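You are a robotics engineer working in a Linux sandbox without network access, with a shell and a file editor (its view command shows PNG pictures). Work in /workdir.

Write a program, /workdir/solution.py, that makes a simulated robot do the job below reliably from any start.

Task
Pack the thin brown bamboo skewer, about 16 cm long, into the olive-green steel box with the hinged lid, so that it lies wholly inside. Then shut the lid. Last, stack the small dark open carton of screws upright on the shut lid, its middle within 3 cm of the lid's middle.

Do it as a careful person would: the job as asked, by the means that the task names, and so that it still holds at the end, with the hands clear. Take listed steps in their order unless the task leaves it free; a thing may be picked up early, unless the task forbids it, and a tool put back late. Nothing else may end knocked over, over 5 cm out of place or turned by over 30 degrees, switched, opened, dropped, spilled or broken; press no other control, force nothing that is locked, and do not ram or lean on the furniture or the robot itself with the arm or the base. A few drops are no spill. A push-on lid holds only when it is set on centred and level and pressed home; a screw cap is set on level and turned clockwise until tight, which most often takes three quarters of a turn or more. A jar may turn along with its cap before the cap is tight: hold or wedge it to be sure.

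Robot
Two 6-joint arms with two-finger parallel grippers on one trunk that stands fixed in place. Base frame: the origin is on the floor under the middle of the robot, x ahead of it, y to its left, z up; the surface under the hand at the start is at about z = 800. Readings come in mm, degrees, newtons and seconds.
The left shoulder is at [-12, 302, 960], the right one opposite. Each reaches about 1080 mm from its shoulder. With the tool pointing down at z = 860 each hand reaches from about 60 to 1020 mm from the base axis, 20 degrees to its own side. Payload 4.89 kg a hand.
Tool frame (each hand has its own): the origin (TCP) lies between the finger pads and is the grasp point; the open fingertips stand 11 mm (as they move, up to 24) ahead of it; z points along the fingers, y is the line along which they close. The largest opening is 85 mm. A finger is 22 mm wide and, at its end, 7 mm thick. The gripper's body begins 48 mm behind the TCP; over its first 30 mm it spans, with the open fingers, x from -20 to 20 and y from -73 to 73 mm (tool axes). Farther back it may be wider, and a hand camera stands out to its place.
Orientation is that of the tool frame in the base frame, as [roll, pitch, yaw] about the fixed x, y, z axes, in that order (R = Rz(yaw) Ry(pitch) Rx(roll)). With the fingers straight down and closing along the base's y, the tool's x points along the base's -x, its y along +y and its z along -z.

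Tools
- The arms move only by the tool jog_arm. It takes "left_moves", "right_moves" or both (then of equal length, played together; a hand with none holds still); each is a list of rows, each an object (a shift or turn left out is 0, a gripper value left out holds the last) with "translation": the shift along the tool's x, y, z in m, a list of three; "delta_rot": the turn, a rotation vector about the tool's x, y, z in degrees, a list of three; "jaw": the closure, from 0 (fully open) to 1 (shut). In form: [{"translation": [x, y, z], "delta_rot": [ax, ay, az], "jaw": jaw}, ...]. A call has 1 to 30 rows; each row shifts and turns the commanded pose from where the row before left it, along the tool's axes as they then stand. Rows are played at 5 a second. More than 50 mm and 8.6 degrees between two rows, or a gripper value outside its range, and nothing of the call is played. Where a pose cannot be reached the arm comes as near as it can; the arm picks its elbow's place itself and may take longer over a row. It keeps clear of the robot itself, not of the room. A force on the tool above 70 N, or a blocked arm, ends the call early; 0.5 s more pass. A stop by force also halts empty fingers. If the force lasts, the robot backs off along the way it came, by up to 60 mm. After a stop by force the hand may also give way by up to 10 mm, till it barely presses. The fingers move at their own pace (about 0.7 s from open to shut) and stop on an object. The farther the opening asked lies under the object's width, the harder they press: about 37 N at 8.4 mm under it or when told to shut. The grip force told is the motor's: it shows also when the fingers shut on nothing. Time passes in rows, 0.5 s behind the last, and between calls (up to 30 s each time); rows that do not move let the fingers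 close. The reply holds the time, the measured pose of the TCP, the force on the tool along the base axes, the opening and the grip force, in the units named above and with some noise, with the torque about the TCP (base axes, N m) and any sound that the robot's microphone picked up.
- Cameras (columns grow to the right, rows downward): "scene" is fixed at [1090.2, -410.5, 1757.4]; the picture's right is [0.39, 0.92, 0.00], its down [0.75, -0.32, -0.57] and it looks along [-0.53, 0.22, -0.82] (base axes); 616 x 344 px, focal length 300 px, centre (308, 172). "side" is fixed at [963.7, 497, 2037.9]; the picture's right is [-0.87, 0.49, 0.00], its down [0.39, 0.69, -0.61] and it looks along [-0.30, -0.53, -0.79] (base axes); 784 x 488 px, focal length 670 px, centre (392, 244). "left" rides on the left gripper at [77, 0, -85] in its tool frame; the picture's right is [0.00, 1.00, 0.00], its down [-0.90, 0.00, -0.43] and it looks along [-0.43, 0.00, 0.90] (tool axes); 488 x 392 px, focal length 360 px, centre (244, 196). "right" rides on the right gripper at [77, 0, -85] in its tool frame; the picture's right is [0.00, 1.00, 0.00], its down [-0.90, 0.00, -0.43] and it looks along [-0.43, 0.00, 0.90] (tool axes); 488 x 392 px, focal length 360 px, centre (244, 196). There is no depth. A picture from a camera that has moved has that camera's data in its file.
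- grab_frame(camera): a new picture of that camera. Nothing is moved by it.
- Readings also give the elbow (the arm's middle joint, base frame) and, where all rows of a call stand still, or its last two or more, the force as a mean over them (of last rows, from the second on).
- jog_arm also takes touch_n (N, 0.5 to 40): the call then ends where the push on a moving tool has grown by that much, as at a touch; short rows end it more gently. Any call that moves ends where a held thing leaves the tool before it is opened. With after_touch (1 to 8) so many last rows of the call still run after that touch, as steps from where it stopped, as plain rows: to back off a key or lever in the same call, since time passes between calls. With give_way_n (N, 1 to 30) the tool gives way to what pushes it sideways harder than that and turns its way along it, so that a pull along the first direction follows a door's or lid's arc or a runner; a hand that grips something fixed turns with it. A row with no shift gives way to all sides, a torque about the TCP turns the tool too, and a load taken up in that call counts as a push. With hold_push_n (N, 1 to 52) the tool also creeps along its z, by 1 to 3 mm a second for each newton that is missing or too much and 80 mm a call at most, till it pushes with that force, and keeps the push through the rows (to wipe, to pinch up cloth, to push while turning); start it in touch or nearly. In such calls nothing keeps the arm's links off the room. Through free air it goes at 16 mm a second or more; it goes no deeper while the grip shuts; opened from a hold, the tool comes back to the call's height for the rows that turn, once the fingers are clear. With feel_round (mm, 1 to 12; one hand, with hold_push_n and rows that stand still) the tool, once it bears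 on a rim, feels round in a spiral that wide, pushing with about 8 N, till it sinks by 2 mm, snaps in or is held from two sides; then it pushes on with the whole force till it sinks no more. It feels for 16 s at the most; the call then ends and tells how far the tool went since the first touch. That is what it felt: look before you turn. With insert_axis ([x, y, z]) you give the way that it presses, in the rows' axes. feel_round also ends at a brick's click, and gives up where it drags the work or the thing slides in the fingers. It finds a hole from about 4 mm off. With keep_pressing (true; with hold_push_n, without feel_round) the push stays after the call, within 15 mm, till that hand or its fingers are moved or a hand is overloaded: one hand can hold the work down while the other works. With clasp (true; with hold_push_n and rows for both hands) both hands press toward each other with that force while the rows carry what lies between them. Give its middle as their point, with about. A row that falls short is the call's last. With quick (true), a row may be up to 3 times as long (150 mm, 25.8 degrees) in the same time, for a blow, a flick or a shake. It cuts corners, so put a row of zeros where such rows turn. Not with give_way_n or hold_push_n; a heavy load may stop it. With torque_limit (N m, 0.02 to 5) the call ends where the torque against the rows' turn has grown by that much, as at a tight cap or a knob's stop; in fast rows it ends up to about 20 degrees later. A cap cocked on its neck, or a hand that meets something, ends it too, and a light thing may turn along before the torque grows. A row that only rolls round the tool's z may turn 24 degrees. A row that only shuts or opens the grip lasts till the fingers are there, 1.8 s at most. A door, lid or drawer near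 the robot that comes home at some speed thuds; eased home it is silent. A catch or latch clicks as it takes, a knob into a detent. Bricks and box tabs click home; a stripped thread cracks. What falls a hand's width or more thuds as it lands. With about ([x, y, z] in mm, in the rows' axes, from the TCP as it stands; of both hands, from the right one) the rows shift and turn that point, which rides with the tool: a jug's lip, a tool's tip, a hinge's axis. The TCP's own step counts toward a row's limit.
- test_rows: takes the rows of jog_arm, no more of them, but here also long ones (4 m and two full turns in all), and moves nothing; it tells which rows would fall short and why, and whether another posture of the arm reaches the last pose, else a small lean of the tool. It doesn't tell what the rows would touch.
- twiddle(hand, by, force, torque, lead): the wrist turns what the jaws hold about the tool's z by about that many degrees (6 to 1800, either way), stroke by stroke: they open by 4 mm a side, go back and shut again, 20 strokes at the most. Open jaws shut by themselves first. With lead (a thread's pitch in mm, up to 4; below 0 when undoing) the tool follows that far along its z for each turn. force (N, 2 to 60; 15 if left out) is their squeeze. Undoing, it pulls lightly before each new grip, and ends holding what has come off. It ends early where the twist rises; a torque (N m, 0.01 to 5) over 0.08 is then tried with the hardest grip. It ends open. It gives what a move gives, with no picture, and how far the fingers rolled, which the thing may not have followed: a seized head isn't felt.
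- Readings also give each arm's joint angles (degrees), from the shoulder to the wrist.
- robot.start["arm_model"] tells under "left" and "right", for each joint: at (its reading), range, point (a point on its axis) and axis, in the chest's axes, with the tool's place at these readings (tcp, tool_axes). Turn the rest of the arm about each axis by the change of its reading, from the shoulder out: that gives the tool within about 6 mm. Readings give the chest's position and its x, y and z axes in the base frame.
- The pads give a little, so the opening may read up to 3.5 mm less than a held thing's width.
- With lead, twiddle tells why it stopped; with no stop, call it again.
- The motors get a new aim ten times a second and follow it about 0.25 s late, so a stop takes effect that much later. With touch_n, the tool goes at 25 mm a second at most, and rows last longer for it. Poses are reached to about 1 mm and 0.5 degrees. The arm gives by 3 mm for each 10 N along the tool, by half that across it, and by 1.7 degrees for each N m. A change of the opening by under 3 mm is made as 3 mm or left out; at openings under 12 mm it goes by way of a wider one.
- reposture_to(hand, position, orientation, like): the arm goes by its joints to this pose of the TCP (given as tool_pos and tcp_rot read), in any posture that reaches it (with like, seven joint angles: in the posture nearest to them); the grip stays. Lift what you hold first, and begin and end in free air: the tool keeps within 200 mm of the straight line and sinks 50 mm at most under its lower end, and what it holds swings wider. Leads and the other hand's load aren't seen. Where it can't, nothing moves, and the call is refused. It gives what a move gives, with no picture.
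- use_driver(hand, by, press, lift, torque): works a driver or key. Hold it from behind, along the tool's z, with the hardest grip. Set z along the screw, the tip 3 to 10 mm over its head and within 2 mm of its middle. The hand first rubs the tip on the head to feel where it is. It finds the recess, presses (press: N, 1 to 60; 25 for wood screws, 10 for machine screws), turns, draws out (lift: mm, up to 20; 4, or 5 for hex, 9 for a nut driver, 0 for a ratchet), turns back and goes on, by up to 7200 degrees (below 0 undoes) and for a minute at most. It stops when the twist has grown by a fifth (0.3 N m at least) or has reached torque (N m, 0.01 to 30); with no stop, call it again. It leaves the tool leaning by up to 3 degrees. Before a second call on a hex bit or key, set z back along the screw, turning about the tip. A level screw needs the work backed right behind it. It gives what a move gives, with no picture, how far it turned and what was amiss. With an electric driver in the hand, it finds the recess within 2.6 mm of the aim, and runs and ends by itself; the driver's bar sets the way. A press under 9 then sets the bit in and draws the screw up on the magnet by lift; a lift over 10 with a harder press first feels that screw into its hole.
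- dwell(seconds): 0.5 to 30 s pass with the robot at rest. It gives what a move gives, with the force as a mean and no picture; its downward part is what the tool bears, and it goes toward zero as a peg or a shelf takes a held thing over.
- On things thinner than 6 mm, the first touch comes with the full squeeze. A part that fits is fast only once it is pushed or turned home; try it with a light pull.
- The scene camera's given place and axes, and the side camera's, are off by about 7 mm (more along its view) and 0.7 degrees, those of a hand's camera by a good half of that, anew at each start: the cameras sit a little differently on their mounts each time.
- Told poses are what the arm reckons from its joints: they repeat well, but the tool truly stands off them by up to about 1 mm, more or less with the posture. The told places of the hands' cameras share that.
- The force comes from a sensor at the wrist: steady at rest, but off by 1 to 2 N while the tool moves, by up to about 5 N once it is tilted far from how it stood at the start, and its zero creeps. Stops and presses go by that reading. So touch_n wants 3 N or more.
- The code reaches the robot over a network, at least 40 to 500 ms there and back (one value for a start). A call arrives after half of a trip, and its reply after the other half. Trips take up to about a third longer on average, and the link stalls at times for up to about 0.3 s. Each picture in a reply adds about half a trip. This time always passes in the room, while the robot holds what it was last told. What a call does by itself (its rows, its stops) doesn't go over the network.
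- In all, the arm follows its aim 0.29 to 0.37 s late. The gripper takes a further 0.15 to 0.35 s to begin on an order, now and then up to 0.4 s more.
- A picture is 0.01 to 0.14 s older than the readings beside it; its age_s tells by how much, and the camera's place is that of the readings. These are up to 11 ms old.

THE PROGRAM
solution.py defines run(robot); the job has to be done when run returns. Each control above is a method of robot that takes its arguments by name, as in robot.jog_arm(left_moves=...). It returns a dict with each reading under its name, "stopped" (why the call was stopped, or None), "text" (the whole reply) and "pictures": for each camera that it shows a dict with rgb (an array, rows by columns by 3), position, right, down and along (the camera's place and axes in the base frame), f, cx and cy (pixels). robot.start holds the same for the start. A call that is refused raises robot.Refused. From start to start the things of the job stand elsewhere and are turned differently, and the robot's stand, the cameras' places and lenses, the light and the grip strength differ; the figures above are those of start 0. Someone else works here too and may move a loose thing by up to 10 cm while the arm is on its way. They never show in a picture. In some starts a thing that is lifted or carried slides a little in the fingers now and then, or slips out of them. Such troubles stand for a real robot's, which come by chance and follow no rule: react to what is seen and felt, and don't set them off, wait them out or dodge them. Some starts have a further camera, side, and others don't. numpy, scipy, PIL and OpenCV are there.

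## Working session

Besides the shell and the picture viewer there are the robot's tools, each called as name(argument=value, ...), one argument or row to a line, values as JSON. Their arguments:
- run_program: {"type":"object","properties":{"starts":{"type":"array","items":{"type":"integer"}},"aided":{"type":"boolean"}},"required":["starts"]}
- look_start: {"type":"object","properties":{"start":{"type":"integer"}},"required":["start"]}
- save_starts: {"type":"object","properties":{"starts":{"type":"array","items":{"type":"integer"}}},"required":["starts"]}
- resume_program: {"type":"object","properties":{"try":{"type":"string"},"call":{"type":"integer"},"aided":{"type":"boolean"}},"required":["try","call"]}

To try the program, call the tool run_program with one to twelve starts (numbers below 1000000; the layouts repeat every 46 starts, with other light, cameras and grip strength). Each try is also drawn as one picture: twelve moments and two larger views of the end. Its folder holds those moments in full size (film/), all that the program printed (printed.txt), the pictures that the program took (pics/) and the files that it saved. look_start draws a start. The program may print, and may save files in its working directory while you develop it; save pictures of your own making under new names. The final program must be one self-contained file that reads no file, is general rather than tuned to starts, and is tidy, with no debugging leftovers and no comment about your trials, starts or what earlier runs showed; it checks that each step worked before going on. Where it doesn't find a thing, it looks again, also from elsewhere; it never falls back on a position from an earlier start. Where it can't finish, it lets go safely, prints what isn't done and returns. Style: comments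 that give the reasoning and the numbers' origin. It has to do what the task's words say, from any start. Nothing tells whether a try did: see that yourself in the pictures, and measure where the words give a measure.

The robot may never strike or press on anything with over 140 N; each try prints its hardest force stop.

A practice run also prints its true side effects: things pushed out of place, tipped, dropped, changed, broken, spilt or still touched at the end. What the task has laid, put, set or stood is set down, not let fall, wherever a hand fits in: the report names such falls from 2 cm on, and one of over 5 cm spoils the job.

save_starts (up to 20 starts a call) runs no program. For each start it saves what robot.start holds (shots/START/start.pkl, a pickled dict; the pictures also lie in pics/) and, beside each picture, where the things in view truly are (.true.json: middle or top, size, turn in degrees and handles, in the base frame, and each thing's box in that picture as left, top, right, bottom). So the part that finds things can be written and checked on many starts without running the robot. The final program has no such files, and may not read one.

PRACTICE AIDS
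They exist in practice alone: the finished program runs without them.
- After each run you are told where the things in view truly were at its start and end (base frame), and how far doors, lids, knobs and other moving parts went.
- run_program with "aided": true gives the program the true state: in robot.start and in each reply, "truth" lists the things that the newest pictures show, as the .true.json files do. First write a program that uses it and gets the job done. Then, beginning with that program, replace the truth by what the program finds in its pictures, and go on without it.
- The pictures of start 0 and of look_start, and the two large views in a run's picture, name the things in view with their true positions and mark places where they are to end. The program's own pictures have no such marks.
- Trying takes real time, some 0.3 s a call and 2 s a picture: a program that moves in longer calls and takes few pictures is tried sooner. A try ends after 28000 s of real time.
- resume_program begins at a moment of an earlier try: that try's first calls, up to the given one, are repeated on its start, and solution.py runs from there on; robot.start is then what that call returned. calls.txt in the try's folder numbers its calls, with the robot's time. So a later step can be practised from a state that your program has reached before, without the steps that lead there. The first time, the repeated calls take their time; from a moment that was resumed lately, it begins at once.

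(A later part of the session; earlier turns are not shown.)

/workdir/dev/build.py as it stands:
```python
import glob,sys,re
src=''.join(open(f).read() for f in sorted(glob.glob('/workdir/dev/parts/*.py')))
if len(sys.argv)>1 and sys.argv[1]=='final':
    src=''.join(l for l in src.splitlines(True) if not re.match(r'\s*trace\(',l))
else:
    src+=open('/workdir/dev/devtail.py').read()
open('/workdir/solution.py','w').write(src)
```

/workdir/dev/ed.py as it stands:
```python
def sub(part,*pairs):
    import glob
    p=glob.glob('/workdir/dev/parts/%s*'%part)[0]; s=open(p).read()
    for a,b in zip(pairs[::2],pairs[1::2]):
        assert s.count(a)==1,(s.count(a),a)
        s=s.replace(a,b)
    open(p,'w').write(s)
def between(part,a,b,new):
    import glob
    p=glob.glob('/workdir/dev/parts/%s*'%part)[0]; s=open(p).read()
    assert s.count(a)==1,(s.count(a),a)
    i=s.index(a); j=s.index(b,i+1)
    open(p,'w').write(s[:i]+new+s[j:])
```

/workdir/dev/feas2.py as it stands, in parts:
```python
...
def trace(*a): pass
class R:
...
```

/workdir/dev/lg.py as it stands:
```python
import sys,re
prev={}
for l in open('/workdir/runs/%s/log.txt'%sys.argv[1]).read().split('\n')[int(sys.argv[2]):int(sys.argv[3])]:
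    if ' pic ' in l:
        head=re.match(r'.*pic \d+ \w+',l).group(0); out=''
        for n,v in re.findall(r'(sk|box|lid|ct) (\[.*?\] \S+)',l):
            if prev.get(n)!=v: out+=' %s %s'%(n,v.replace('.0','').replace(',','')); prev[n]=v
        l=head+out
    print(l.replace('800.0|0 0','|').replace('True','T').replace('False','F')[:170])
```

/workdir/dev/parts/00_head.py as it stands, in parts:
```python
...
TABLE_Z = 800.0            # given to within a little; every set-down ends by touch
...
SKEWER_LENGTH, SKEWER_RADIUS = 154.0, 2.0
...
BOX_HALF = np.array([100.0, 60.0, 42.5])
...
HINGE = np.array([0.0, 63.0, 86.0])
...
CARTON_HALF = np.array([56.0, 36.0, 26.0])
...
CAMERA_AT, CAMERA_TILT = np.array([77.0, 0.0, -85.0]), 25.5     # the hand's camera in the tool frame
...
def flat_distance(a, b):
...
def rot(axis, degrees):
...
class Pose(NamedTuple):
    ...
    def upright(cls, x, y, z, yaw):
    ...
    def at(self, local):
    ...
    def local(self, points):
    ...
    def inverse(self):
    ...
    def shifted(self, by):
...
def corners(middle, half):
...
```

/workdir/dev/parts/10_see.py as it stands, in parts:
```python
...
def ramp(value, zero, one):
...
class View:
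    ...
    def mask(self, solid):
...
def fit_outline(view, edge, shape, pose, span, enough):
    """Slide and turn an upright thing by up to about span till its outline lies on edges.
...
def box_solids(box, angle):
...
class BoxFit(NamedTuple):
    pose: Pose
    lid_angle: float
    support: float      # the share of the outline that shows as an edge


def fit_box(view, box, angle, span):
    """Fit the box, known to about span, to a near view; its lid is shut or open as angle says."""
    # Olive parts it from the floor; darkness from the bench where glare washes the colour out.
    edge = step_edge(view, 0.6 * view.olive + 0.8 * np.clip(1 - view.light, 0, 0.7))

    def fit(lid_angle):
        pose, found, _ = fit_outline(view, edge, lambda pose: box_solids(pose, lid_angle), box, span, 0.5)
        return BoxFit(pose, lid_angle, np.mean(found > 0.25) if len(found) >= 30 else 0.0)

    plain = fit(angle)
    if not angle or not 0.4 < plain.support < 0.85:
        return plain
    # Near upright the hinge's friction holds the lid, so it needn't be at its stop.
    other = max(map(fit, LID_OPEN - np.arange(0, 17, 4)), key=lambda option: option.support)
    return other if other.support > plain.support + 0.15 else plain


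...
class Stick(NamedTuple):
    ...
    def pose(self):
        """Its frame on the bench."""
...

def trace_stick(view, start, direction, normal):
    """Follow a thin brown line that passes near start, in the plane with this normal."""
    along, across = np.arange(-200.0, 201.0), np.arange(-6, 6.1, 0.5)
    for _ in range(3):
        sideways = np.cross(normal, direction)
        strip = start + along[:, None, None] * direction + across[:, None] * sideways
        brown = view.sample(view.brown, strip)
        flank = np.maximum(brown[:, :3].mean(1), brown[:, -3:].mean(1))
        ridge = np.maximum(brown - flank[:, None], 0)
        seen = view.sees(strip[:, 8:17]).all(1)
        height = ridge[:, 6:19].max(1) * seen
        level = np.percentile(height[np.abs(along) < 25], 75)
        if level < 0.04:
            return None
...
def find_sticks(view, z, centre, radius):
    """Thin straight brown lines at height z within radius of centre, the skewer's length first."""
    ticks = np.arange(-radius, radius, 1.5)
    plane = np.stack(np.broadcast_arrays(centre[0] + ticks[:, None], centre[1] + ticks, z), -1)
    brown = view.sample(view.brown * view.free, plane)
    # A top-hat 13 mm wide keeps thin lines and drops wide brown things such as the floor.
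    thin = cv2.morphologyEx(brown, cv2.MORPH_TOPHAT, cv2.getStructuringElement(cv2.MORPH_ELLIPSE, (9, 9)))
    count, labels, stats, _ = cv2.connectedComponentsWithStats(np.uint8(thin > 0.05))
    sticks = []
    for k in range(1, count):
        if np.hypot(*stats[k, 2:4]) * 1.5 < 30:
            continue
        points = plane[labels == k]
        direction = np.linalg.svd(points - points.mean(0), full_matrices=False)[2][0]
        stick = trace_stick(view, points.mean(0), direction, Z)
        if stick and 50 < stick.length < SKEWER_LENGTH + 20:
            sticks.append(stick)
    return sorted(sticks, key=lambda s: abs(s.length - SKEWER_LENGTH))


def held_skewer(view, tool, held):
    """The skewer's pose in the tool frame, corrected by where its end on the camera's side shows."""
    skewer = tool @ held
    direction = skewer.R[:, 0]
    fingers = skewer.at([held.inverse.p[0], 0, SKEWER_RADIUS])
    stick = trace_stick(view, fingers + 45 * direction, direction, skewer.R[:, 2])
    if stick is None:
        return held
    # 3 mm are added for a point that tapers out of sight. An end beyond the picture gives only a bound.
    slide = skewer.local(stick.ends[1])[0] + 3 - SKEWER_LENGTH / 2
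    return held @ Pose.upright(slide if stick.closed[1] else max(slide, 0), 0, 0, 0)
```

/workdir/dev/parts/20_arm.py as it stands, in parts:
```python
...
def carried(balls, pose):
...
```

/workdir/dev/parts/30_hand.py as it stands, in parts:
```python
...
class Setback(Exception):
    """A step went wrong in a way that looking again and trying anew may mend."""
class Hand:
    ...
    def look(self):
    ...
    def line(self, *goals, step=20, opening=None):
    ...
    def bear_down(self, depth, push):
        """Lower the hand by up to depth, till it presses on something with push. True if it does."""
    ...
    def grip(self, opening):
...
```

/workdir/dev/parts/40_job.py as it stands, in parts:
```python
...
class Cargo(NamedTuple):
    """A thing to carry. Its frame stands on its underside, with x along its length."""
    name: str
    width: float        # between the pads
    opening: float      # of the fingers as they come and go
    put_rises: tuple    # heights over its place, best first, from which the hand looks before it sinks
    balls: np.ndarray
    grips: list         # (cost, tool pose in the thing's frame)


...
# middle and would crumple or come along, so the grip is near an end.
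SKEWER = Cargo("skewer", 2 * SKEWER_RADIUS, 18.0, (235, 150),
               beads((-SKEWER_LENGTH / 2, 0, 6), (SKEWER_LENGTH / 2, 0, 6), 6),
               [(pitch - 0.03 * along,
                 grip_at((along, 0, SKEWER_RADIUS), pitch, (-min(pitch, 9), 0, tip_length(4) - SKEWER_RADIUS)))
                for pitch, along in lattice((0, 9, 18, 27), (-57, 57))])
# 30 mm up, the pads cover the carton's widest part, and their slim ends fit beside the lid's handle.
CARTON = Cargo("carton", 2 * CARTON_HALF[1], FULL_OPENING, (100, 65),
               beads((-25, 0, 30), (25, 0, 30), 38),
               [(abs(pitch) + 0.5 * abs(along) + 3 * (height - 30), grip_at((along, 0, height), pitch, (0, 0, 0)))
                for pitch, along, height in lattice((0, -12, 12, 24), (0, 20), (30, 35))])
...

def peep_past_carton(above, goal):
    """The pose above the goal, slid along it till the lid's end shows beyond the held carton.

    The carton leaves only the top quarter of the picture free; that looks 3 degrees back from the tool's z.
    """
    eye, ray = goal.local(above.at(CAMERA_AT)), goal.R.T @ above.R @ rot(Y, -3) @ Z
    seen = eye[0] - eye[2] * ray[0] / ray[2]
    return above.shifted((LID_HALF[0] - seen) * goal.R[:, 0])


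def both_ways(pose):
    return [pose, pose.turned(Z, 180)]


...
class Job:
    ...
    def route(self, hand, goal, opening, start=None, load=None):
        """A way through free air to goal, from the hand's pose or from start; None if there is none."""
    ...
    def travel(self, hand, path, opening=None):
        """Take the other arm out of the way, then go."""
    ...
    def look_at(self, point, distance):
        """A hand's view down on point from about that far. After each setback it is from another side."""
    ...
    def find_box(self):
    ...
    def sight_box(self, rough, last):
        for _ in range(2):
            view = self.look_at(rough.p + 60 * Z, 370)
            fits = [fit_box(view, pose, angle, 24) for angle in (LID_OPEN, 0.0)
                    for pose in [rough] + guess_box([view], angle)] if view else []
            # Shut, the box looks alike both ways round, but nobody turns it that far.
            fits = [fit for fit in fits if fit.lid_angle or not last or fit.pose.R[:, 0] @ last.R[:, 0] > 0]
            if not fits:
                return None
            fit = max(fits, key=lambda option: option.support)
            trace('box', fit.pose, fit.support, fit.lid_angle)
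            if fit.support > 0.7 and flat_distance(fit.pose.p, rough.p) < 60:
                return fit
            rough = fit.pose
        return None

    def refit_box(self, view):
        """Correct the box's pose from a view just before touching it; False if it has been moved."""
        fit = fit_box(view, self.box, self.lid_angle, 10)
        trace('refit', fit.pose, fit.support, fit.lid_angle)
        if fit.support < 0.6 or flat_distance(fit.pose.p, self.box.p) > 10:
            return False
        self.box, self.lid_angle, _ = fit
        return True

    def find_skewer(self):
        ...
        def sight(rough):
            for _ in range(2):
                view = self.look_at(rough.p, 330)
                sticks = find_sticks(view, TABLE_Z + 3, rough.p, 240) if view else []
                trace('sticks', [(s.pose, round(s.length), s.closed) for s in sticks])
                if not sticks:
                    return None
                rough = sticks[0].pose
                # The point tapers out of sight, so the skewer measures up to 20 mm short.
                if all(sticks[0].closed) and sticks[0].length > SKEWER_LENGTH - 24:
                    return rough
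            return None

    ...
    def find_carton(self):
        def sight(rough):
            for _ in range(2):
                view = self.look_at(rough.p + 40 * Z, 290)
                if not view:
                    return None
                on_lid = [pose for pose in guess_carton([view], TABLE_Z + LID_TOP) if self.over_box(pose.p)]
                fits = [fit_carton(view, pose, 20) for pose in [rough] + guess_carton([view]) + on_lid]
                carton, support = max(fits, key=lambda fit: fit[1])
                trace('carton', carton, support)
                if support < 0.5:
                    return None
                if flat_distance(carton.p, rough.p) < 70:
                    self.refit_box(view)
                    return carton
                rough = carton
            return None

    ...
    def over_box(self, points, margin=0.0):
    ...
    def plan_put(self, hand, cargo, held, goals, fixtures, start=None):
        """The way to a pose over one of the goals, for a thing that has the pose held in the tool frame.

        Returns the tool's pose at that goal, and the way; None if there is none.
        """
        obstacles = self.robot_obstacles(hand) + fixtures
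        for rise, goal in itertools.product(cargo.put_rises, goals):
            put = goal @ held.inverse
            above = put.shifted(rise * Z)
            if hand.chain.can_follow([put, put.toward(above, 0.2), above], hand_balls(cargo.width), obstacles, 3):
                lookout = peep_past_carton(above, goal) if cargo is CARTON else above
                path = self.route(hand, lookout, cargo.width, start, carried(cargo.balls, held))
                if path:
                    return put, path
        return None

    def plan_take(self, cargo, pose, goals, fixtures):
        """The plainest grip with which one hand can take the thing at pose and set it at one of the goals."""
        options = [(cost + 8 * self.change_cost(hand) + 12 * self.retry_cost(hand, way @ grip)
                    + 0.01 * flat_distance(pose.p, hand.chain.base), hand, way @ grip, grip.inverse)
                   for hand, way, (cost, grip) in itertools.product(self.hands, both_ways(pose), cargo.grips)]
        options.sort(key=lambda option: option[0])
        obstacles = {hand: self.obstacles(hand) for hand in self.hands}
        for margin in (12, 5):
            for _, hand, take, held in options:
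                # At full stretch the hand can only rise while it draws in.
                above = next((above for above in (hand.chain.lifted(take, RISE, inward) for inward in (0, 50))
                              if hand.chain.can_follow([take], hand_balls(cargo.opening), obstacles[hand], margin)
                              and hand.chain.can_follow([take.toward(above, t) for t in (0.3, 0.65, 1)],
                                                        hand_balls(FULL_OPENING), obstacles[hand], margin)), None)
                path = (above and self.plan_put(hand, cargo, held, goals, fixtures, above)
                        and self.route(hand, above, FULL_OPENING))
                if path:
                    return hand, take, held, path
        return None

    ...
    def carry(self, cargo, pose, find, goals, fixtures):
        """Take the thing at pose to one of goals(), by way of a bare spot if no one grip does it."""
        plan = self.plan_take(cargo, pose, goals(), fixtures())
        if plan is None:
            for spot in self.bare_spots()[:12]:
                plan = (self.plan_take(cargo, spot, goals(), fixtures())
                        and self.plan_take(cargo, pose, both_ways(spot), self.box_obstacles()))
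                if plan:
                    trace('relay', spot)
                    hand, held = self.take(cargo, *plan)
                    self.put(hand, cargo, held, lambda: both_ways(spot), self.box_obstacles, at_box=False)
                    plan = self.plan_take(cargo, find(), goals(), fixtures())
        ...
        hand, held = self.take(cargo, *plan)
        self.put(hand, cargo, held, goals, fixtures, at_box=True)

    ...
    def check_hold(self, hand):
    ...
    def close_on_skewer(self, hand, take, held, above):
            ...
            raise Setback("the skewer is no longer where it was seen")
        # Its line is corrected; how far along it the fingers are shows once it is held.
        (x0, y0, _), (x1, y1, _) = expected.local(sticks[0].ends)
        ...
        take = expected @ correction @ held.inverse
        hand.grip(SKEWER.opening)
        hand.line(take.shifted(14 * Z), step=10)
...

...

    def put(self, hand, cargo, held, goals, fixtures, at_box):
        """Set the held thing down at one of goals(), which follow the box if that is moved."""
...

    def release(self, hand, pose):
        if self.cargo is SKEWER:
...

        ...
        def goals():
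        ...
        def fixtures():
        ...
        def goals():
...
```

```bash
cd /workdir/dev; python3 - <<'EOF'
from ed import *
import glob
p=glob.glob('parts/10*')[0]; s=open(p).read()
s=s[:s.index('def held_skewer')]
open(p,'w').write(s)
sub('10','''    support: float      # the share of the outline that shows as an edge
''','''    support: float      # the share of the outline that shows as an edge, at the ends or the sides if less there
''','''        pose, found, _ = fit_outline(view, edge, lambda pose: box_solids(pose, lid_angle), box, span, 0.5)
        return BoxFit(pose, lid_angle, np.mean(found > 0.25) if len(found) >= 30 else 0.0)
''','''        pose, found, local = fit_outline(view, edge, lambda pose: box_solids(pose, lid_angle), box, span, 0.5)
        # Ends and sides count apart: the sides alone would fit a box that was slid lengthwise.
        ends = np.abs(local[:, 0]) > BOX_HALF[0] - 0.1
        shares = [ramp(found[part], 0.06, 0.2).mean() for part in (ends, ~ends) if part.sum() >= 8]
        return BoxFit(pose, lid_angle, min(shares) if len(found) >= 30 else 0.0)
''','''    if not angle or not 0.4 < plain.support < 0.85:''','''    if not angle or not 0.25 < plain.support < 0.85:''',
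'''def trace_stick(view, start, direction, normal):
    """Follow a thin brown line that passes near start, in the plane with this normal."""''','''def trace_stick(view, start, direction):
    """Follow a thin, level brown line that passes near start."""''',
'np.cross(normal, direction)','np.cross(Z, direction)','direction, Z)\n        if stick and','direction)\n        if stick and')
between('40','def peep_past_carton','def both_ways','''def lookout(above, goal, peep):
    """The pose above a goal on the box, slid along it till an end of the box shows on the camera's ray at peep."""
    eye, ray = goal.local(above.at(CAMERA_AT)), goal.R.T @ above.R @ rot(Y, -peep) @ Z
    seen = eye[0] - eye[2] * ray[0] / ray[2]
    return above.shifted((np.copysign(BOX_HALF[0], seen) - seen) * goal.R[:, 0])


''')
sub('40','''    balls: np.ndarray
''','''    peep: float         # a ray this far back from the tool's z is clear of fingers and load
    balls: np.ndarray
''','(235, 150),','(235, 150), 12.0,','(100, 65),','(100, 65), 3.0,',
'''                lookout = peep_past_carton(above, goal) if cargo is CARTON else above
                path = self.route(hand, lookout, cargo.width, start, carried(cargo.balls, held))
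''','''                if self.over_box(goal.p):
                    above = lookout(above, goal, cargo.peep)
                path = self.route(hand, above, cargo.width, start, carried(cargo.balls, held))
''',
'if fit.support > 0.7 and','if fit.support > 0.55 and','if fit.support < 0.6 or','if fit.support < 0.5 or',
'''                view = self.look_at(rough.p, 330)
                sticks = find_sticks(view, TABLE_Z + 3, rough.p, 240) if view else []
''','''                view = self.look_at(rough.p, 330)
                if not view:
                    return None
                # The wooden floor may show through the gap at the hinge, as a thin brown line.
                view.mask(self.box.at(corners(HINGE, [BOX_HALF[0], 5, 5])))
                sticks = find_sticks(view, TABLE_Z + 3, rough.p, 240)
''')
between('40','''        # Its line is corrected''','''        hand.grip(SKEWER.opening)''','''        # From so near, its line and the end by the fingers show to a millimetre or two.
        ends = expected.local(sticks[0].ends)
        near = np.argmin(np.linalg.norm(sticks[0].ends - take.p, axis=1))
        slope = np.divide(*(ends[1] - ends[0])[1::-1])
        slide = ends[near, 0] - np.copysign(SKEWER_LENGTH / 2 - 1, held.inverse.p[0]) if sticks[0].closed[near] else 0
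        correction = Pose.upright(slide, ends[near, 1] + slope * (slide - ends[near, 0]), 0, np.degrees(np.arctan(slope)))
        take = expected @ correction @ held.inverse
''')
between('40','''    def put(self''','''    def release''','''    def put(self, hand, cargo, held, goals, fixtures):
        """Set the held thing down at one of goals(), which follow the box if that is moved."""
        sure = not self.over_box(goals()[0].p)
        for _ in range(3):
            plan = self.plan_put(hand, cargo, held, goals(), fixtures())
            if plan is None:
                raise Setback(f"the {hand.side} arm can't set the {cargo.name} down")
            put, path = plan
            self.travel(hand, path)
            self.check_hold(hand)
            if sure or self.refit_box(self.look_past(hand, held)):
                break
            # A full view tells whether the box was moved or only showed badly.
            before = self.box
            self.find_box()
            sure = flat_distance(before.p, self.box.p) < 10
        else:
            raise Setback("the box could not be made out under the hand")
        put = min((goal @ held.inverse for goal in goals()), key=lambda pose: np.linalg.norm(pose.R - put.R))
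        above = Pose(np.r_[put.p[:2], hand.pose.p[2]], put.R)
        hand.line(above, put.shifted(45 * Z), step=12)
        # The carton weighs 6 N, which the lid has to take over.
        touched = hand.bear_down(55, 1.0 if cargo is SKEWER else 5.0)
        trace('touch', hand.pose, put)
        # A thing that has slid in the fingers touches early, but not as early as on the handle or the rim.
        if not touched or hand.pose.p[2] > put.p[2] + 24:
            raise Setback(f"the {cargo.name} didn't come down where it should")
        self.release(hand, hand.pose @ held)
        hand.line(Pose(hand.pose.p + 45 * Z, put.R), above, step=12)

    def look_past(self, hand, held):
        view = hand.look()
        if self.cargo is CARTON:
            view.mask((hand.pose @ held).at(corners(Z * CARTON_HALF[2], CARTON_HALF + 1)))
        return view

''')
sub('40',', self.box_obstacles, at_box=False)',', self.box_obstacles)','goals, fixtures, at_box=True)','goals, fixtures)')
EOF
python3 build.py; cat feas2.py | head -60; tail -5 parts/10_see.py
```

```text
from lib import *
import time,sys
def trace(*a): pass
class R:
    def __init__(s,d): s.start=d
camera_shift=lambda *a:(np.zeros(3),0)
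def mk(s):
    d=load(s);T=truth(s); J=Job(R(d))
    for h in J.hands:
        h.pose=J.rest_pose(h); h.joints=h.chain.solve(h.pose)
    P=lambda n:Pose.upright(*T[n]['centre'][:2],800,T[n]['yaw'])
    J.box=P('steel battery box')
    return J,P('long bamboo skewer'),P('box of wood screws')
def desc(p):
    if not p: return 'NONE'
    h,take,held,path=p; g=held.inverse
    return '%s pitch %d along %d z %d'%(h.side[0],round(np.degrees(np.arcsin(g.R[0,2]))),g.p[0],g.p[2])
if __name__=='__main__':
  for s in (map(int,sys.argv[1:]) if sys.argv[1:] else range(46)):
    J,sk,ct=mk(s); t=time.time()
    ends=[block(J.box,[sg*98.5,0,42.5],[1.5,60,42.5]) for sg in(-1,1)]+lid_obstacles(J.box,105)
    a=desc(J.plan_take(SKEWER,sk,both_ways(J.box.shifted(4*Z)),ends))
    try: h,g,p=J.plan_swing(np.linspace(105,0,29)); b=h.side[0]+str(g)
    except Setback: b='NOSWING'
    J.lid_angle=0
    c=desc(J.plan_take(CARTON,ct,both_ways(J.box@Pose.upright(0,17,91,0)),[]))
    print(s,J.box.p[:2],round(J.box.yaw),sk.p[:2],ct.p[:2],'|',a,'|',b,'|',c,'| %.1f'%(time.time()-t),flush=True)
        if stick and 50 < stick.length < SKEWER_LENGTH + 20:
            sticks.append(stick)
    return sorted(sticks, key=lambda s: abs(s.length - SKEWER_LENGTH))
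```

```bash
cd /workdir/dev; python3 - <<'EOF'
from ed import *
sub('40','''                    self.refit_box(view)
                    return carton
''','''                    if self.over_box(carton.p):
                        self.refit_box(view)        # seen in one picture, the two share the camera's error
                    return carton
''')
EOF
python3 build.py; OMP_NUM_THREADS=1 python3 feas2.py | cut -d'|' -f1,2,3,4 | sed 's/\. / /g'
```

```text
0 [526 -63.] 159 [ 946 -134.] [ 487 -240.] | r pitch 0 along 57 z 24 | r[1, 30, 0, 0] | r pitch 0 along 0 z 30 
1 [466 106.] 122 [ 896 -134.] [ 508 -159.] | r pitch 0 along 57 z 24 | r[1, 30, 0, 0] | r pitch 0 along 0 z 30 
2 [445  48.] 103 [ 896 -134.] [ 434 -147.] | r pitch 0 along 57 z 24 | r[1, 30, 0, 0] | r pitch 0 along 0 z 30 
3 [550 212.] 6 [946 -34.] [494 -94.] | NONE | l[-1, 30, 0, 0] | r pitch 0 along 0 z 30 
4 [527 446.] 93 [896 -34.] [ 530 -146.] | l pitch 0 along 57 z 24 | l[1, 30, 0, 30] | l pitch 0 along 0 z 30 
5 [472 473.] -88 [846 -34.] [ 415 -244.] | l pitch 0 along 57 z 24 | l[1, 30, 0, 0] | l pitch 0 along 0 z 30 
6 [561 180.] -100 [946 -84.] [ 584 -231.] | NONE | l[1, 30, 0, 15] | r pitch 0 along 0 z 30 
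7 [601  36.] 64 [946 -84.] [ 618 -205.] | NONE | r[1, 30, 0, 0] | r pitch 0 along 0 z 30 
8 [489 -66.] 163 [ 846 -134.] [ 560 -280.] | r pitch 0 along 57 z 24 | r[1, 30, 0, 0] | r pitch 0 along 0 z 30 
9 [548 -85.] 31 [ 896 -134.] [ 435 -291.] | r pitch 0 along 57 z 24 | r[-1, 30, 0, 0] | r pitch 0 along 0 z 30 
10 [630 281.] -83 [946 -84.] [589  -5.] | NONE | l[1, 22, 0, 0] | l pitch 0 along 0 z 30 
11 [517 -33.] 30 [896 -34.] [ 421 -277.] | r pitch 0 along 57 z 24 | r[-1, 30, 0, 0] | r pitch 0 along 0 z 30 
12 [491  32.] -179 [ 846 -134.] [ 446 -270.] | r pitch 0 along 57 z 24 | r[1, 30, 0, 0] | r pitch 0 along 0 z 30 
13 [507 412.] -90 [896 -84.] [ 596 -146.] | r pitch 9 along -51 z 25 | l[1, 30, 0, 0] | l pitch 0 along 0 z 30 
14 [499 196.] 121 [846 -84.] [ 441 -302.] | r pitch 0 along 57 z 24 | r[1, 30, 0, 0] | r pitch 0 along 0 z 30 
15 [509   4.] -11 [946 -34.] [ 670 -139.] | NONE | l[-1, 30, 0, 0] | r pitch 0 along 0 z 30 
16 [471  19.] 93 [846 -34.] [ 435 -193.] | r pitch 0 along 57 z 24 | r[1, 30, 0, 0] | r pitch 0 along 0 z 30 
17 [437  85.] -85 [896 -84.] [ 464 -100.] | r pitch 0 along 57 z 24 | l[1, 30, 0, 0] | r pitch 0 along 0 z 30 
18 [423 328.] -134 [846 -84.] [ 503 -346.] | r pitch 0 along 57 z 24 | r[1, 30, 0, 0] | r pitch 0 along 0 z 30 
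19 [533 334.] 66 [ 946 -134.] [628  42.] | r pitch 0 along 57 z 24 | l[-1, 30, 0, 15] | l pitch 0 along 0 z 30 
20 [635 -91.] -118 [946 -84.] [ 631 -304.] | NONE | r[1, 30, 0, -15] | r pitch 0 along 0 z 30 
21 [569 176.] 88 [946 -34.] [ 515 -263.] | NONE | r[1, 30, 0, 0] | r pitch 0 along 0 z 30 
22 [491 230.] -74 [896 -34.] [ 491 -143.] | r pitch 0 along 57 z 24 | l[1, 30, 0, 0] | r pitch 0 along 0 z 30 
23 [486 340.] 14 [ 896 -134.] [ 451 -102.] | r pitch 0 along 57 z 24 | l[-1, 30, 0, 0] | l pitch 0 along 0 z 30 
24 [560  40.] 13 [896 -34.] [ 414 -209.] | r pitch 0 along 57 z 24 | l[-1, 30, 0, 0] | r pitch 0 along 0 z 30 
25 [508  37.] 87 [ 896 -134.] [ 501 -289.] | r pitch 0 along 57 z 24 | r[1, 30, 0, 0] | r pitch 0 along 0 z 30 
26 [460 185.] 122 [846 -34.] [ 441 -219.] | r pitch 0 along 57 z 24 | r[1, 30, 0, 0] | r pitch 0 along 0 z 30 
27 [531 433.] 128 [ 946 -134.] [ 661 -182.] | NONE | l[1, 30, 0, 0] | l pitch 0 along 0 z 30 
28 [570 123.] -81 [896 -34.] [446  81.] | r pitch 0 along 57 z 24 | l[1, 30, 0, 15] | NONE 
29 [514 222.] 57 [896 -84.] [ 439 -316.] | r pitch 0 along 57 z 24 | l[-1, 30, 0, 15] | r pitch 0 along 0 z 30 
30 [527 434.] -10 [896 -34.] [495 -47.] | l pitch 0 along 57 z 24 | l[1, 30, 0, 0] | l pitch 0 along 0 z 30 
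31 [460  68.] -103 [846 -84.] [ 404 -175.] | r pitch 0 along 57 z 24 | r[1, 30, 0, 0] | r pitch 0 along 0 z 30 
32 [438 441.] -51 [846 -34.] [ 426 -155.] | l pitch 0 along 57 z 24 | l[1, 30, 0, 0] | l pitch 0 along 0 z 30 
33 [580 169.] -68 [ 946 -134.] [ 616 -258.] | r pitch 9 along -51 z 25 | l[1, 30, 0, 0] | r pitch 0 along 0 z 30 
34 [492  63.] 90 [846 -84.] [ 459 -241.] | r pitch 0 along 57 z 24 | r[1, 30, 0, 0] | r pitch 0 along 0 z 30 
35 [550  49.] -177 [896 -84.] [ 579 -213.] | r pitch 0 along 57 z 24 | r[1, 30, 0, 0] | r pitch 0 along 0 z 30 
36 [505  56.] 161 [896 -84.] [ 475 -207.] | r pitch 0 along 57 z 24 | r[1, 30, 0, 0] | r pitch 0 along 0 z 30 
37 [464 172.] -151 [ 846 -134.] [375   1.] | r pitch 0 along 57 z 24 | r[1, 30, 0, 0] | l pitch 0 along 0 z 30 
38 [544  97.] 49 [896 -84.] [ 607 -363.] | r pitch 0 along 57 z 24 | r[-1, 30, 0, 0] | r pitch 0 along 0 z 30 
39 [485 169.] -93 [846 -34.] [412 -43.] | r pitch 0 along 57 z 24 | l[1, 30, 0, 0] | r pitch 0 along 0 z 30 
40 [507 491.] 88 [846 -84.] [535  83.] | l pitch 0 along 57 z 24 | l[-1, 30, 0, 30] | l pitch 0 along 0 z 30 
41 [400  48.] -84 [846 -84.] [ 460 -357.] | r pitch 0 along 57 z 24 | r[1, 30, 0, 0] | r pitch 0 along 0 z 30 
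42 [610 320.] -79 [946 -84.] [ 514 -113.] | NONE | l[1, 30, 0, 15] | l pitch 0 along 0 z 30 
43 [441 111.] 91 [ 896 -134.] [561  73.] | r pitch 0 along 57 z 24 | l[1, 30, 0, 0] | NONE 
44 [ 611 -122.] -103 [946 -84.] [ 506 -361.] | NONE | r[1, 30, 0, -15] | r pitch 0 along 0 z 30 
45 [476 387.] -87 [846 -84.] [ 363 -209.] | r pitch 0 along 57 z 24 | l[1, 30, 0, 0] | l pitch 0 along 0 z 30 
```

run_program(
  starts=[7,40,11,13,14,17,18,19],
  aided=true,
)

```text
start 7: the program ran to its end; ended at 168 s after 85 calls; force stops 0; side effects: none; picture: runs/016_start7/film.png
truly, at the start (base frame, mm): long bamboo skewer middle [946.0, -84.0, 802.0], turned -51.0 degrees; steel battery box middle [601.0, 36.0, 842.0], turned 64.0 degrees; battery box lid middle [527.0, 73.0, 949.0], turned to 105.0 degrees (shut 0.0, open 105.0); box of wood screws middle [618.0, -205.0, 826.0], turned -90.0 degrees
truly, at the end (base frame, mm): long bamboo skewer middle [602.0, 32.0, 806.0], turned 63.0 degrees; steel battery box middle [604.0, 35.0, 842.0], turned 64.0 degrees; battery box lid middle [606.0, 34.0, 890.0], turned to -0.0 degrees (shut 0.0, open 105.0); box of wood screws middle [589.0, 43.0, 917.0], turned -116.0 degrees; anticlockwise spare propeller middle [480.0, -510.0, 803.0], turned -96.0 degrees
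truly, parts that move: battery box lid turns from 0 (shut) to 105 (open) degrees: 105 at the start, -0 to 105 on the way, -0 at the end; front left motor turns from 0 (shut) to 360 (open) degrees: -0 at the start, -0 to -0 on the way, -0 at the end; rear left motor turns from 0 (shut) to 360 (open) degrees: 0 at the start, 0 to 0 on the way, 0 at the end; flight camera turns from 0 (shut) to 50 (open) degrees: 17 at the start, 17 to 17 on the way, 17 at the end; arming switch slides from 0 (shut) to 10 (open) mm: 0 at the start, 0 to 0 on the way, 0 at the end; pitch stick turns from -26 (shut) to 26 (open) degrees: 0 at the start, 0 to 0 on the way, 0 at the end
Done: the skewer is packed, the lid shut and the carton stacked on it.

start 40: the program ran to its end; ended at 156 s after 63 calls; force stops 0; side effects: none; picture: runs/016_start40/film.png
truly, at the start (base frame, mm): long bamboo skewer middle [846.0, -84.0, 802.0], turned -51.0 degrees; steel battery box middle [507.0, 491.0, 842.0], turned 88.0 degrees; battery box lid middle [424.0, 494.0, 949.0], turned to 105.0 degrees (shut 0.0, open 105.0); box of wood screws middle [535.0, 83.0, 826.0], turned -90.0 degrees; beeper switch middle [629.0, 560.0, 840.0], slid to 0.0 (shut 0.0, open 10.0); arming switch middle [629.0, 470.0, 840.0], slid to 0.0 (shut 0.0, open 10.0); throttle stick middle [664.0, 553.0, 849.0], turned to -26.0 degrees (shut -26.0, open 26.0); pitch stick middle [673.0, 467.0, 851.0], turned to 0.0 degrees (shut -26.0, open 26.0); radio power switch middle [677.0, 515.0, 840.0], slid to 0.0 (shut 0.0, open 10.0); radio transmitter middle [669.0, 510.0, 818.0], turned -90.0 degrees; circuit board middle [615.0, 680.0, 804.0], turned -90.0 degrees; stubby screwdriver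 middle [510.0, 770.0, 816.0], turned -110.0 degrees
truly, at the end (base frame, mm): long bamboo skewer middle [510.0, 484.0, 806.0], turned -95.0 degrees; steel battery box middle [512.0, 486.0, 842.0], turned 87.0 degrees; battery box lid middle [514.0, 486.0, 890.0], turned to -0.0 degrees (shut 0.0, open 105.0); box of wood screws middle [495.0, 487.0, 917.0], turned -93.0 degrees; anticlockwise spare propeller middle [380.0, -510.0, 803.0], turned -96.0 degrees; clockwise spare propeller middle [440.0, -510.0, 803.0], turned -78.0 degrees; purple battery plug middle [540.0, -639.0, 804.0], turned 0.0 degrees
truly, parts that move: battery box lid turns from 0 (shut) to 105 (open) degrees: 105 at the start, -0 to 105 on the way, -0 at the end; beeper switch slides from 0 (shut) to 10 (open) mm: 0 at the start, 0 to 0 on the way, 0 at the end; arming switch slides from 0 (shut) to 10 (open) mm: 0 at the start, 0 to 0 on the way, 0 at the end; throttle stick turns from -26 (shut) to 26 (open) degrees: -26 at the start, -26 to -26 on the way, -26 at the end; pitch stick turns from -26 (shut) to 26 (open) degrees: 0 at the start, 0 to 0 on the way, 0 at the end; radio power switch slides from 0 (shut) to 10 (open) mm: 0 at the start, 0 to 0 on the way, 0 at the end; front left motor turns from 0 (shut) to 360 (open) degrees: -0 at the start, -0 to -0 on the way, -0 at the end; rear left motor turns from 0 (shut) to 360 (open) degrees: 0 at the start, 0 to 0 on the way, 0 at the end
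Done: the skewer is packed, the lid shut and the carton stacked on it.

start 11: the program ran to its end; ended at 148 s after 67 calls; force stops 0; side effects: none; picture: runs/016_start11/film.png
truly, at the start (base frame, mm): long bamboo skewer middle [896.0, -34.0, 802.0], turned -51.0 degrees; steel battery box middle [517.0, -33.0, 842.0], turned 30.0 degrees; battery box lid middle [475.0, 39.0, 949.0], turned to 105.0 degrees (shut 0.0, open 105.0); box of wood screws middle [421.0, -277.0, 826.0], turned -90.0 degrees
truly, at the end (base frame, mm): long bamboo skewer middle [519.0, -33.0, 806.0], turned 32.0 degrees; steel battery box middle [519.0, -34.0, 842.0], turned 31.0 degrees; battery box lid middle [520.0, -36.0, 890.0], turned to -0.0 degrees (shut 0.0, open 105.0); box of wood screws middle [508.0, -20.0, 917.0], turned 32.0 degrees
truly, parts that move: battery box lid turns from 0 (shut) to 105 (open) degrees: 105 at the start, -0 to 105 on the way, -0 at the end; front left motor turns from 0 (shut) to 360 (open) degrees: -0 at the start, -0 to -0 on the way, -0 at the end; charger mode dial turns from 0 (shut) to 120 (open) degrees: 120 at the start, 120 to 120 on the way, 120 at the end; charger end key slides from 0 (shut) to 2 (open) mm: -0 at the start, -0 to -0 on the way, -0 at the end; charger go key slides from 0 (shut) to 2 (open) mm: -0 at the start, -0 to -0 on the way, -0 at the end
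Done: the skewer is packed, the lid shut and the carton stacked on it.

start 13: the program ran to its end; ended at 142 s after 74 calls; force stops 0; side effects: none; picture: runs/016_start13/film.png
truly, at the start (base frame, mm): long bamboo skewer middle [896.0, -84.0, 802.0], turned -51.0 degrees; steel battery box middle [507.0, 412.0, 842.0], turned -90.0 degrees; battery box lid middle [590.0, 413.0, 949.0], turned to 105.0 degrees (shut 0.0, open 105.0); box of wood screws middle [596.0, -146.0, 826.0], turned -90.0 degrees
truly, at the end (base frame, mm): long bamboo skewer middle [506.0, 414.0, 806.0], turned -89.0 degrees; steel battery box middle [506.0, 412.0, 842.0], turned -90.0 degrees; battery box lid middle [504.0, 412.0, 890.0], turned to -0.0 degrees (shut 0.0, open 105.0); box of wood screws middle [523.0, 411.0, 917.0], turned 90.0 degrees; anticlockwise spare propeller middle [430.0, -510.0, 803.0], turned -96.0 degrees; clockwise spare propeller middle [490.0, -510.0, 803.0], turned -78.0 degrees
truly, parts that move: battery box lid turns from 0 (shut) to 105 (open) degrees: 105 at the start, -0 to 105 on the way, -0 at the end; pitch stick turns from -26 (shut) to 26 (open) degrees: 0 at the start, 0 to 0 on the way, 0 at the end; beeper switch slides from 0 (shut) to 10 (open) mm: 0 at the start, 0 to 0 on the way, 0 at the end; throttle stick turns from -26 (shut) to 26 (open) degrees: -26 at the start, -26 to -26 on the way, -26 at the end; radio power switch slides from 0 (shut) to 10 (open) mm: 0 at the start, 0 to 0 on the way, 0 at the end; front left motor turns from 0 (shut) to 360 (open) degrees: -0 at the start, -0 to -0 on the way, -0 at the end; rear left motor turns from 0 (shut) to 360 (open) degrees: 0 at the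 start, 0 to 0 on the way, 0 at the end; tape lock slides from 0 (shut) to 5 (open) mm: 0 at the start, 0 to 0 on the way, 0 at the end
Done: the skewer is packed, the lid shut and the carton stacked on it.

start 14: the program ran to its end; ended at 133 s after 69 calls; force stops 0; side effects: none; picture: runs/016_start14/film.png
truly, at the start (base frame, mm): long bamboo skewer middle [846.0, -84.0, 802.0], turned -51.0 degrees; steel battery box middle [499.0, 196.0, 842.0], turned 121.0 degrees; battery box lid middle [428.0, 153.0, 949.0], turned to 105.0 degrees (shut 0.0, open 105.0); box of wood screws middle [441.0, -302.0, 826.0], turned -90.0 degrees
truly, at the end (base frame, mm): long bamboo skewer middle [500.0, 195.0, 806.0], turned -61.0 degrees; steel battery box middle [501.0, 196.0, 842.0], turned 121.0 degrees; battery box lid middle [503.0, 197.0, 890.0], turned to -0.0 degrees (shut 0.0, open 105.0); box of wood screws middle [485.0, 189.0, 917.0], turned -60.0 degrees; anticlockwise spare propeller middle [380.0, -510.0, 803.0], turned -96.0 degrees; clockwise spare propeller middle [440.0, -510.0, 803.0], turned -78.0 degrees; purple battery plug middle [540.0, -638.0, 804.0], turned 0.0 degrees
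truly, parts that move: battery box lid turns from 0 (shut) to 105 (open) degrees: 105 at the start, -0 to 105 on the way, -0 at the end; arming switch slides from 0 (shut) to 10 (open) mm: 0 at the start, 0 to 0 on the way, 0 at the end; pitch stick turns from -26 (shut) to 26 (open) degrees: 0 at the start, 0 to 0 on the way, 0 at the end; front left motor turns from 0 (shut) to 360 (open) degrees: -0 at the start, -0 to -0 on the way, -0 at the end; flight camera turns from 0 (shut) to 50 (open) degrees: 17 at the start, 17 to 17 on the way, 17 at the end; rear left motor turns from 0 (shut) to 360 (open) degrees: 0 at the start, 0 to 0 on the way, 0 at the end; front right motor turns from 0 (shut) to 360 (open) degrees: -0 at the start, -0 to -0 on the way, -0 at the end; quadcopter battery connector turns from -10 (shut) to 60 (open) degrees: -0 at the start, -0 to -0 on the way, -0 at the end
Done: the skewer is packed, the lid shut and the carton stacked on it.

start 17: the program ran to its end; ended at 156 s after 72 calls; force stops 0; side effects: none; picture: runs/016_start17/film.png
truly, at the start (base frame, mm): long bamboo skewer middle [896.0, -84.0, 802.0], turned -51.0 degrees; steel battery box middle [437.0, 85.0, 842.0], turned -85.0 degrees; battery box lid middle [520.0, 92.0, 949.0], turned to 105.0 degrees (shut 0.0, open 105.0); box of wood screws middle [464.0, -100.0, 826.0], turned -90.0 degrees; flight battery middle [685.0, 250.0, 814.0], turned -90.0 degrees; arming switch middle [679.0, 470.0, 840.0], slid to 0.0 (shut 0.0, open 10.0); pitch stick middle [723.0, 467.0, 851.0], turned to 0.0 degrees (shut -26.0, open 26.0)
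truly, at the end (base frame, mm): long bamboo skewer middle [432.0, 85.0, 806.0], turned 93.0 degrees; steel battery box middle [432.0, 85.0, 842.0], turned -84.0 degrees; battery box lid middle [430.0, 85.0, 890.0], turned to -0.0 degrees (shut 0.0, open 105.0); box of wood screws middle [448.0, 84.0, 917.0], turned 96.0 degrees; anticlockwise spare propeller middle [430.0, -510.0, 803.0], turned -96.0 degrees; clockwise spare propeller middle [490.0, -510.0, 803.0], turned -78.0 degrees
truly, parts that move: battery box lid turns from 0 (shut) to 105 (open) degrees: 105 at the start, 0 to 105 on the way, -0 at the end; arming switch slides from 0 (shut) to 10 (open) mm: 0 at the start, 0 to 0 on the way, 0 at the end; pitch stick turns from -26 (shut) to 26 (open) degrees: 0 at the start, 0 to 0 on the way, 0 at the end; front left motor turns from 0 (shut) to 360 (open) degrees: -0 at the start, -0 to -0 on the way, -0 at the end; flight camera turns from 0 (shut) to 50 (open) degrees: 17 at the start, 17 to 17 on the way, 17 at the end; quadcopter battery connector turns from -10 (shut) to 60 (open) degrees: -0 at the start, -0 to -0 on the way, -0 at the end
Done: the skewer is packed, the lid shut and the carton stacked on it.

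start 18: the program ran to its end; ended at 125 s after 63 calls; force stops 0; side effects: none; picture: runs/016_start18/film.png
truly, at the start (base frame, mm): long bamboo skewer middle [846.0, -84.0, 802.0], turned -51.0 degrees; steel battery box middle [423.0, 328.0, 842.0], turned -134.0 degrees; battery box lid middle [482.0, 270.0, 949.0], turned to 105.0 degrees (shut 0.0, open 105.0); box of wood screws middle [503.0, -346.0, 826.0], turned -90.0 degrees; beeper switch middle [629.0, 560.0, 840.0], slid to 0.0 (shut 0.0, open 10.0); throttle stick middle [664.0, 553.0, 849.0], turned to -26.0 degrees (shut -26.0, open 26.0); arming switch middle [629.0, 470.0, 840.0], slid to 0.0 (shut 0.0, open 10.0); pitch stick middle [673.0, 467.0, 851.0], turned to 0.0 degrees (shut -26.0, open 26.0); radio power switch middle [677.0, 515.0, 840.0], slid to 0.0 (shut 0.0, open 10.0); radio transmitter middle [669.0, 510.0, 818.0], turned -90.0 degrees
truly, at the end (base frame, mm): long bamboo skewer middle [420.0, 329.0, 806.0], turned 45.0 degrees; steel battery box middle [421.0, 330.0, 842.0], turned -135.0 degrees; battery box lid middle [420.0, 332.0, 890.0], turned to -0.0 degrees (shut 0.0, open 105.0); box of wood screws middle [436.0, 316.0, 917.0], turned 45.0 degrees; anticlockwise spare propeller middle [380.0, -510.0, 803.0], turned -96.0 degrees; clockwise spare propeller middle [440.0, -510.0, 803.0], turned -78.0 degrees; purple battery plug middle [540.0, -638.0, 804.0], turned 0.0 degrees
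truly, parts that move: battery box lid turns from 0 (shut) to 105 (open) degrees: 105 at the start, -0 to 105 on the way, -0 at the end; beeper switch slides from 0 (shut) to 10 (open) mm: 0 at the start, 0 to 0 on the way, 0 at the end; throttle stick turns from -26 (shut) to 26 (open) degrees: -26 at the start, -26 to -26 on the way, -26 at the end; arming switch slides from 0 (shut) to 10 (open) mm: 0 at the start, 0 to 0 on the way, 0 at the end; pitch stick turns from -26 (shut) to 26 (open) degrees: 0 at the start, 0 to 0 on the way, 0 at the end; radio power switch slides from 0 (shut) to 10 (open) mm: 0 at the start, 0 to 0 on the way, 0 at the end; front left motor turns from 0 (shut) to 360 (open) degrees: -0 at the start, -0 to -0 on the way, -0 at the end; rear left motor turns from 0 (shut) to 360 (open) degrees: 0 at the start, 0 to 0 on the way, 0 at the end
Done: the skewer is packed, the lid shut and the carton stacked on it.

start 19: the program ran to its end; ended at 221 s after 88 calls; force stops 0; side effects: none; picture: runs/016_start19/film.png
truly, at the start (base frame, mm): long bamboo skewer middle [946.0, -134.0, 802.0], turned -51.0 degrees; steel battery box middle [533.0, 334.0, 842.0], turned 66.0 degrees; battery box lid middle [457.0, 367.0, 949.0], turned to 105.0 degrees (shut 0.0, open 105.0); box of wood screws middle [628.0, 42.0, 826.0], turned -90.0 degrees; anticlockwise spare propeller middle [480.0, -560.0, 803.0], turned -96.0 degrees; clockwise spare propeller middle [540.0, -560.0, 803.0], turned -78.0 degrees
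truly, at the end (base frame, mm): long bamboo skewer middle [535.0, 328.0, 806.0], turned 66.0 degrees; steel battery box middle [536.0, 332.0, 842.0], turned 67.0 degrees; battery box lid middle [538.0, 332.0, 890.0], turned to -0.0 degrees (shut 0.0, open 105.0); box of wood screws middle [522.0, 339.0, 917.0], turned -113.0 degrees; anticlockwise spare propeller middle [480.0, -560.0, 803.0], turned -96.0 degrees; marker pen middle [480.0, 760.0, 809.0], turned -80.0 degrees
truly, parts that move: battery box lid turns from 0 (shut) to 105 (open) degrees: 105 at the start, -0 to 105 on the way, -0 at the end; arming switch slides from 0 (shut) to 10 (open) mm: 0 at the start, 0 to 0 on the way, 0 at the end; pitch stick turns from -26 (shut) to 26 (open) degrees: 0 at the start, 0 to 0 on the way, 0 at the end; beeper switch slides from 0 (shut) to 10 (open) mm: 0 at the start, 0 to 0 on the way, 0 at the end; radio power switch slides from 0 (shut) to 10 (open) mm: 0 at the start, 0 to 0 on the way, 0 at the end; throttle stick turns from -26 (shut) to 26 (open) degrees: -26 at the start, -26 to -26 on the way, -26 at the end; front left motor turns from 0 (shut) to 360 (open) degrees: -0 at the start, -0 to -0 on the way, -0 at the end; flight camera turns from 0 (shut) to 50 (open) degrees: 17 at the start, 17 to 17 on the way, 17 at the end
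Done: the skewer is packed, the lid shut and the carton stacked on it.
```

```bash
cd /workdir/dev; python3 sm.py 016; grep -h Setback ../runs/016*/printed.txt; python3 lg.py 016_start19 0 100
```

```text
016_start11 sk [1. 1.] ct [-2. 18.] d=20 z=917 pics 13   box 1.0 last 1.0 147.6 cpu 3.55
016_start13 sk [-2.  0.] ct [ 1. 17.] d=19 z=917 pics 12   box 1.0 last 0.97 141.7 cpu 3.56
016_start14 sk [-0.  1.] ct [ 2. 17.] d=20 z=917 pics 13   box 1.0 last 1.0 132.9 cpu 3.58
016_start17 sk [0. 0.] ct [ 3. 16.] d=18 z=917 pics 12   box 1.0 last 0.94 155.9 cpu 3.59
016_start18 sk [ 1. -0.] ct [-1. 21.] d=23 z=917 pics 12   box 0.99 last 1.0 125.3 cpu 3.37
016_start19 sk [-4. -1.] ct [ 1. 16.] d=17 z=917 pics 21   box 0.97 last 0.89 220.4 cpu 4.94
016_start40 sk [-2.  2.] ct [ 0. 17.] d=19 z=917 pics 12   box 1.0 last 0.8 155.3 cpu 3.63
016_start7 sk [-4.  0.] ct [ 1. 17.] d=19 z=917 pics 15 relay  box 0.83 last 0.97 167.7 cpu 4.84
4.1   pic 0 left sk [946 -134 802] -51 box [533 334 842] 66 lid [457 367 949] 105 ct [628 42 826] -90
4.1 box (534.1 334.1 | 66.8) 0.97 105.00
8.4   pic 1 left
8.4 sticks [[(673.5 42.0 | -90.6) 108 [T T]] [(597.4 40.8 | 89.5) 98 [T T]] [(643.7 -13.8 | 0.6) 61 [T T]]]
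11.2   pic 2 left
11.2 sticks []
14.8   pic 3 left
23.7   pic 4 right
30.2   pic 5 left
33.9   pic 6 left
33.9 sticks []
43.0   pic 7 right
53.3   pic 8 left
57.1   pic 9 left
57.1 sticks []
61.7   pic 10 left
61.7 sticks [[(951.8 -138.1 | -50.2) 144 [T T]]]
61.7 take right (918.7 -98.4 825.9|180 -9 -50.2) (-51.7 0.0 25.9|180 -9 0.0)
76.3   pic 11 right
76.3 last [[(939.1 -122.2 | -50.5) 114.00 [T F]]]
87.8 width 4.10
103.1   pic 12 right sk [496 246 1040] 66
103.1 refit (533.4 335.1 | 66.0) 0.95 105.00
115.8 touch (513.7 287.4 831.6|180 -9 66.2) (512.4 287.9 829.9|180 -9 66.0)
126.0   pic 13 right sk [532 329 806] 66
126.0 sticks [[(533.0 331.5 | 65.9) 152 [T T]]]
136.6   pic 14 left
136.6 box (534.5 333.8 | 66.6) 0.99 105.00
136.6 swing left [-1 30 0 15]
140.2   pic 15 left
140.2 refit (536.1 334.3 | 66.2) 1.00 105.00
140.2    test every row is in reach
147.7 width 8.10 [1.  0.9 0.1]
161.2 swung (575.4 322.0 930.8|180 -15 -113.7) (574.2 321.5 932.0|-180 -15 -113.8) [-2.6  2.6  7.9]
168.3   pic 16 left sk [535 328 806] 66 box [536 332 842] 67 lid [538 332 890] -0
168.3 box (536.7 333.0 | 66.9) 1.00 0.00
172.5   pic 17 left
172.5 carton (628.3 42.0 | 90.3) 0.96
172.5 take left (628.3 42.0 830.0|180 0 90.3) (0.0 0.0 30.0|180 0 0.0)
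180.5   pic 18 left
180.5 last (627.3 40.9 | 90.3) 0.89
189.4 width 72.10
197.2   pic 19 left ct [533 371 1010] -113
197.2 refit (536.5 332.8 | 67.2) 0.89 0.00
207.7 touch (521.7 339.1 928.1|-180 -0 67.2) (520.8 339.4 921.0|180 0 67.2)
214.2   pic 20 left ct [522 339 917] -113
214.2 carton (520.2 339.5 891.0|0 0 67.5) 0.87
214.2 refit (535.4 333.8 | 66.8) 1.00 0.00
220.4 cpu 4.94
```

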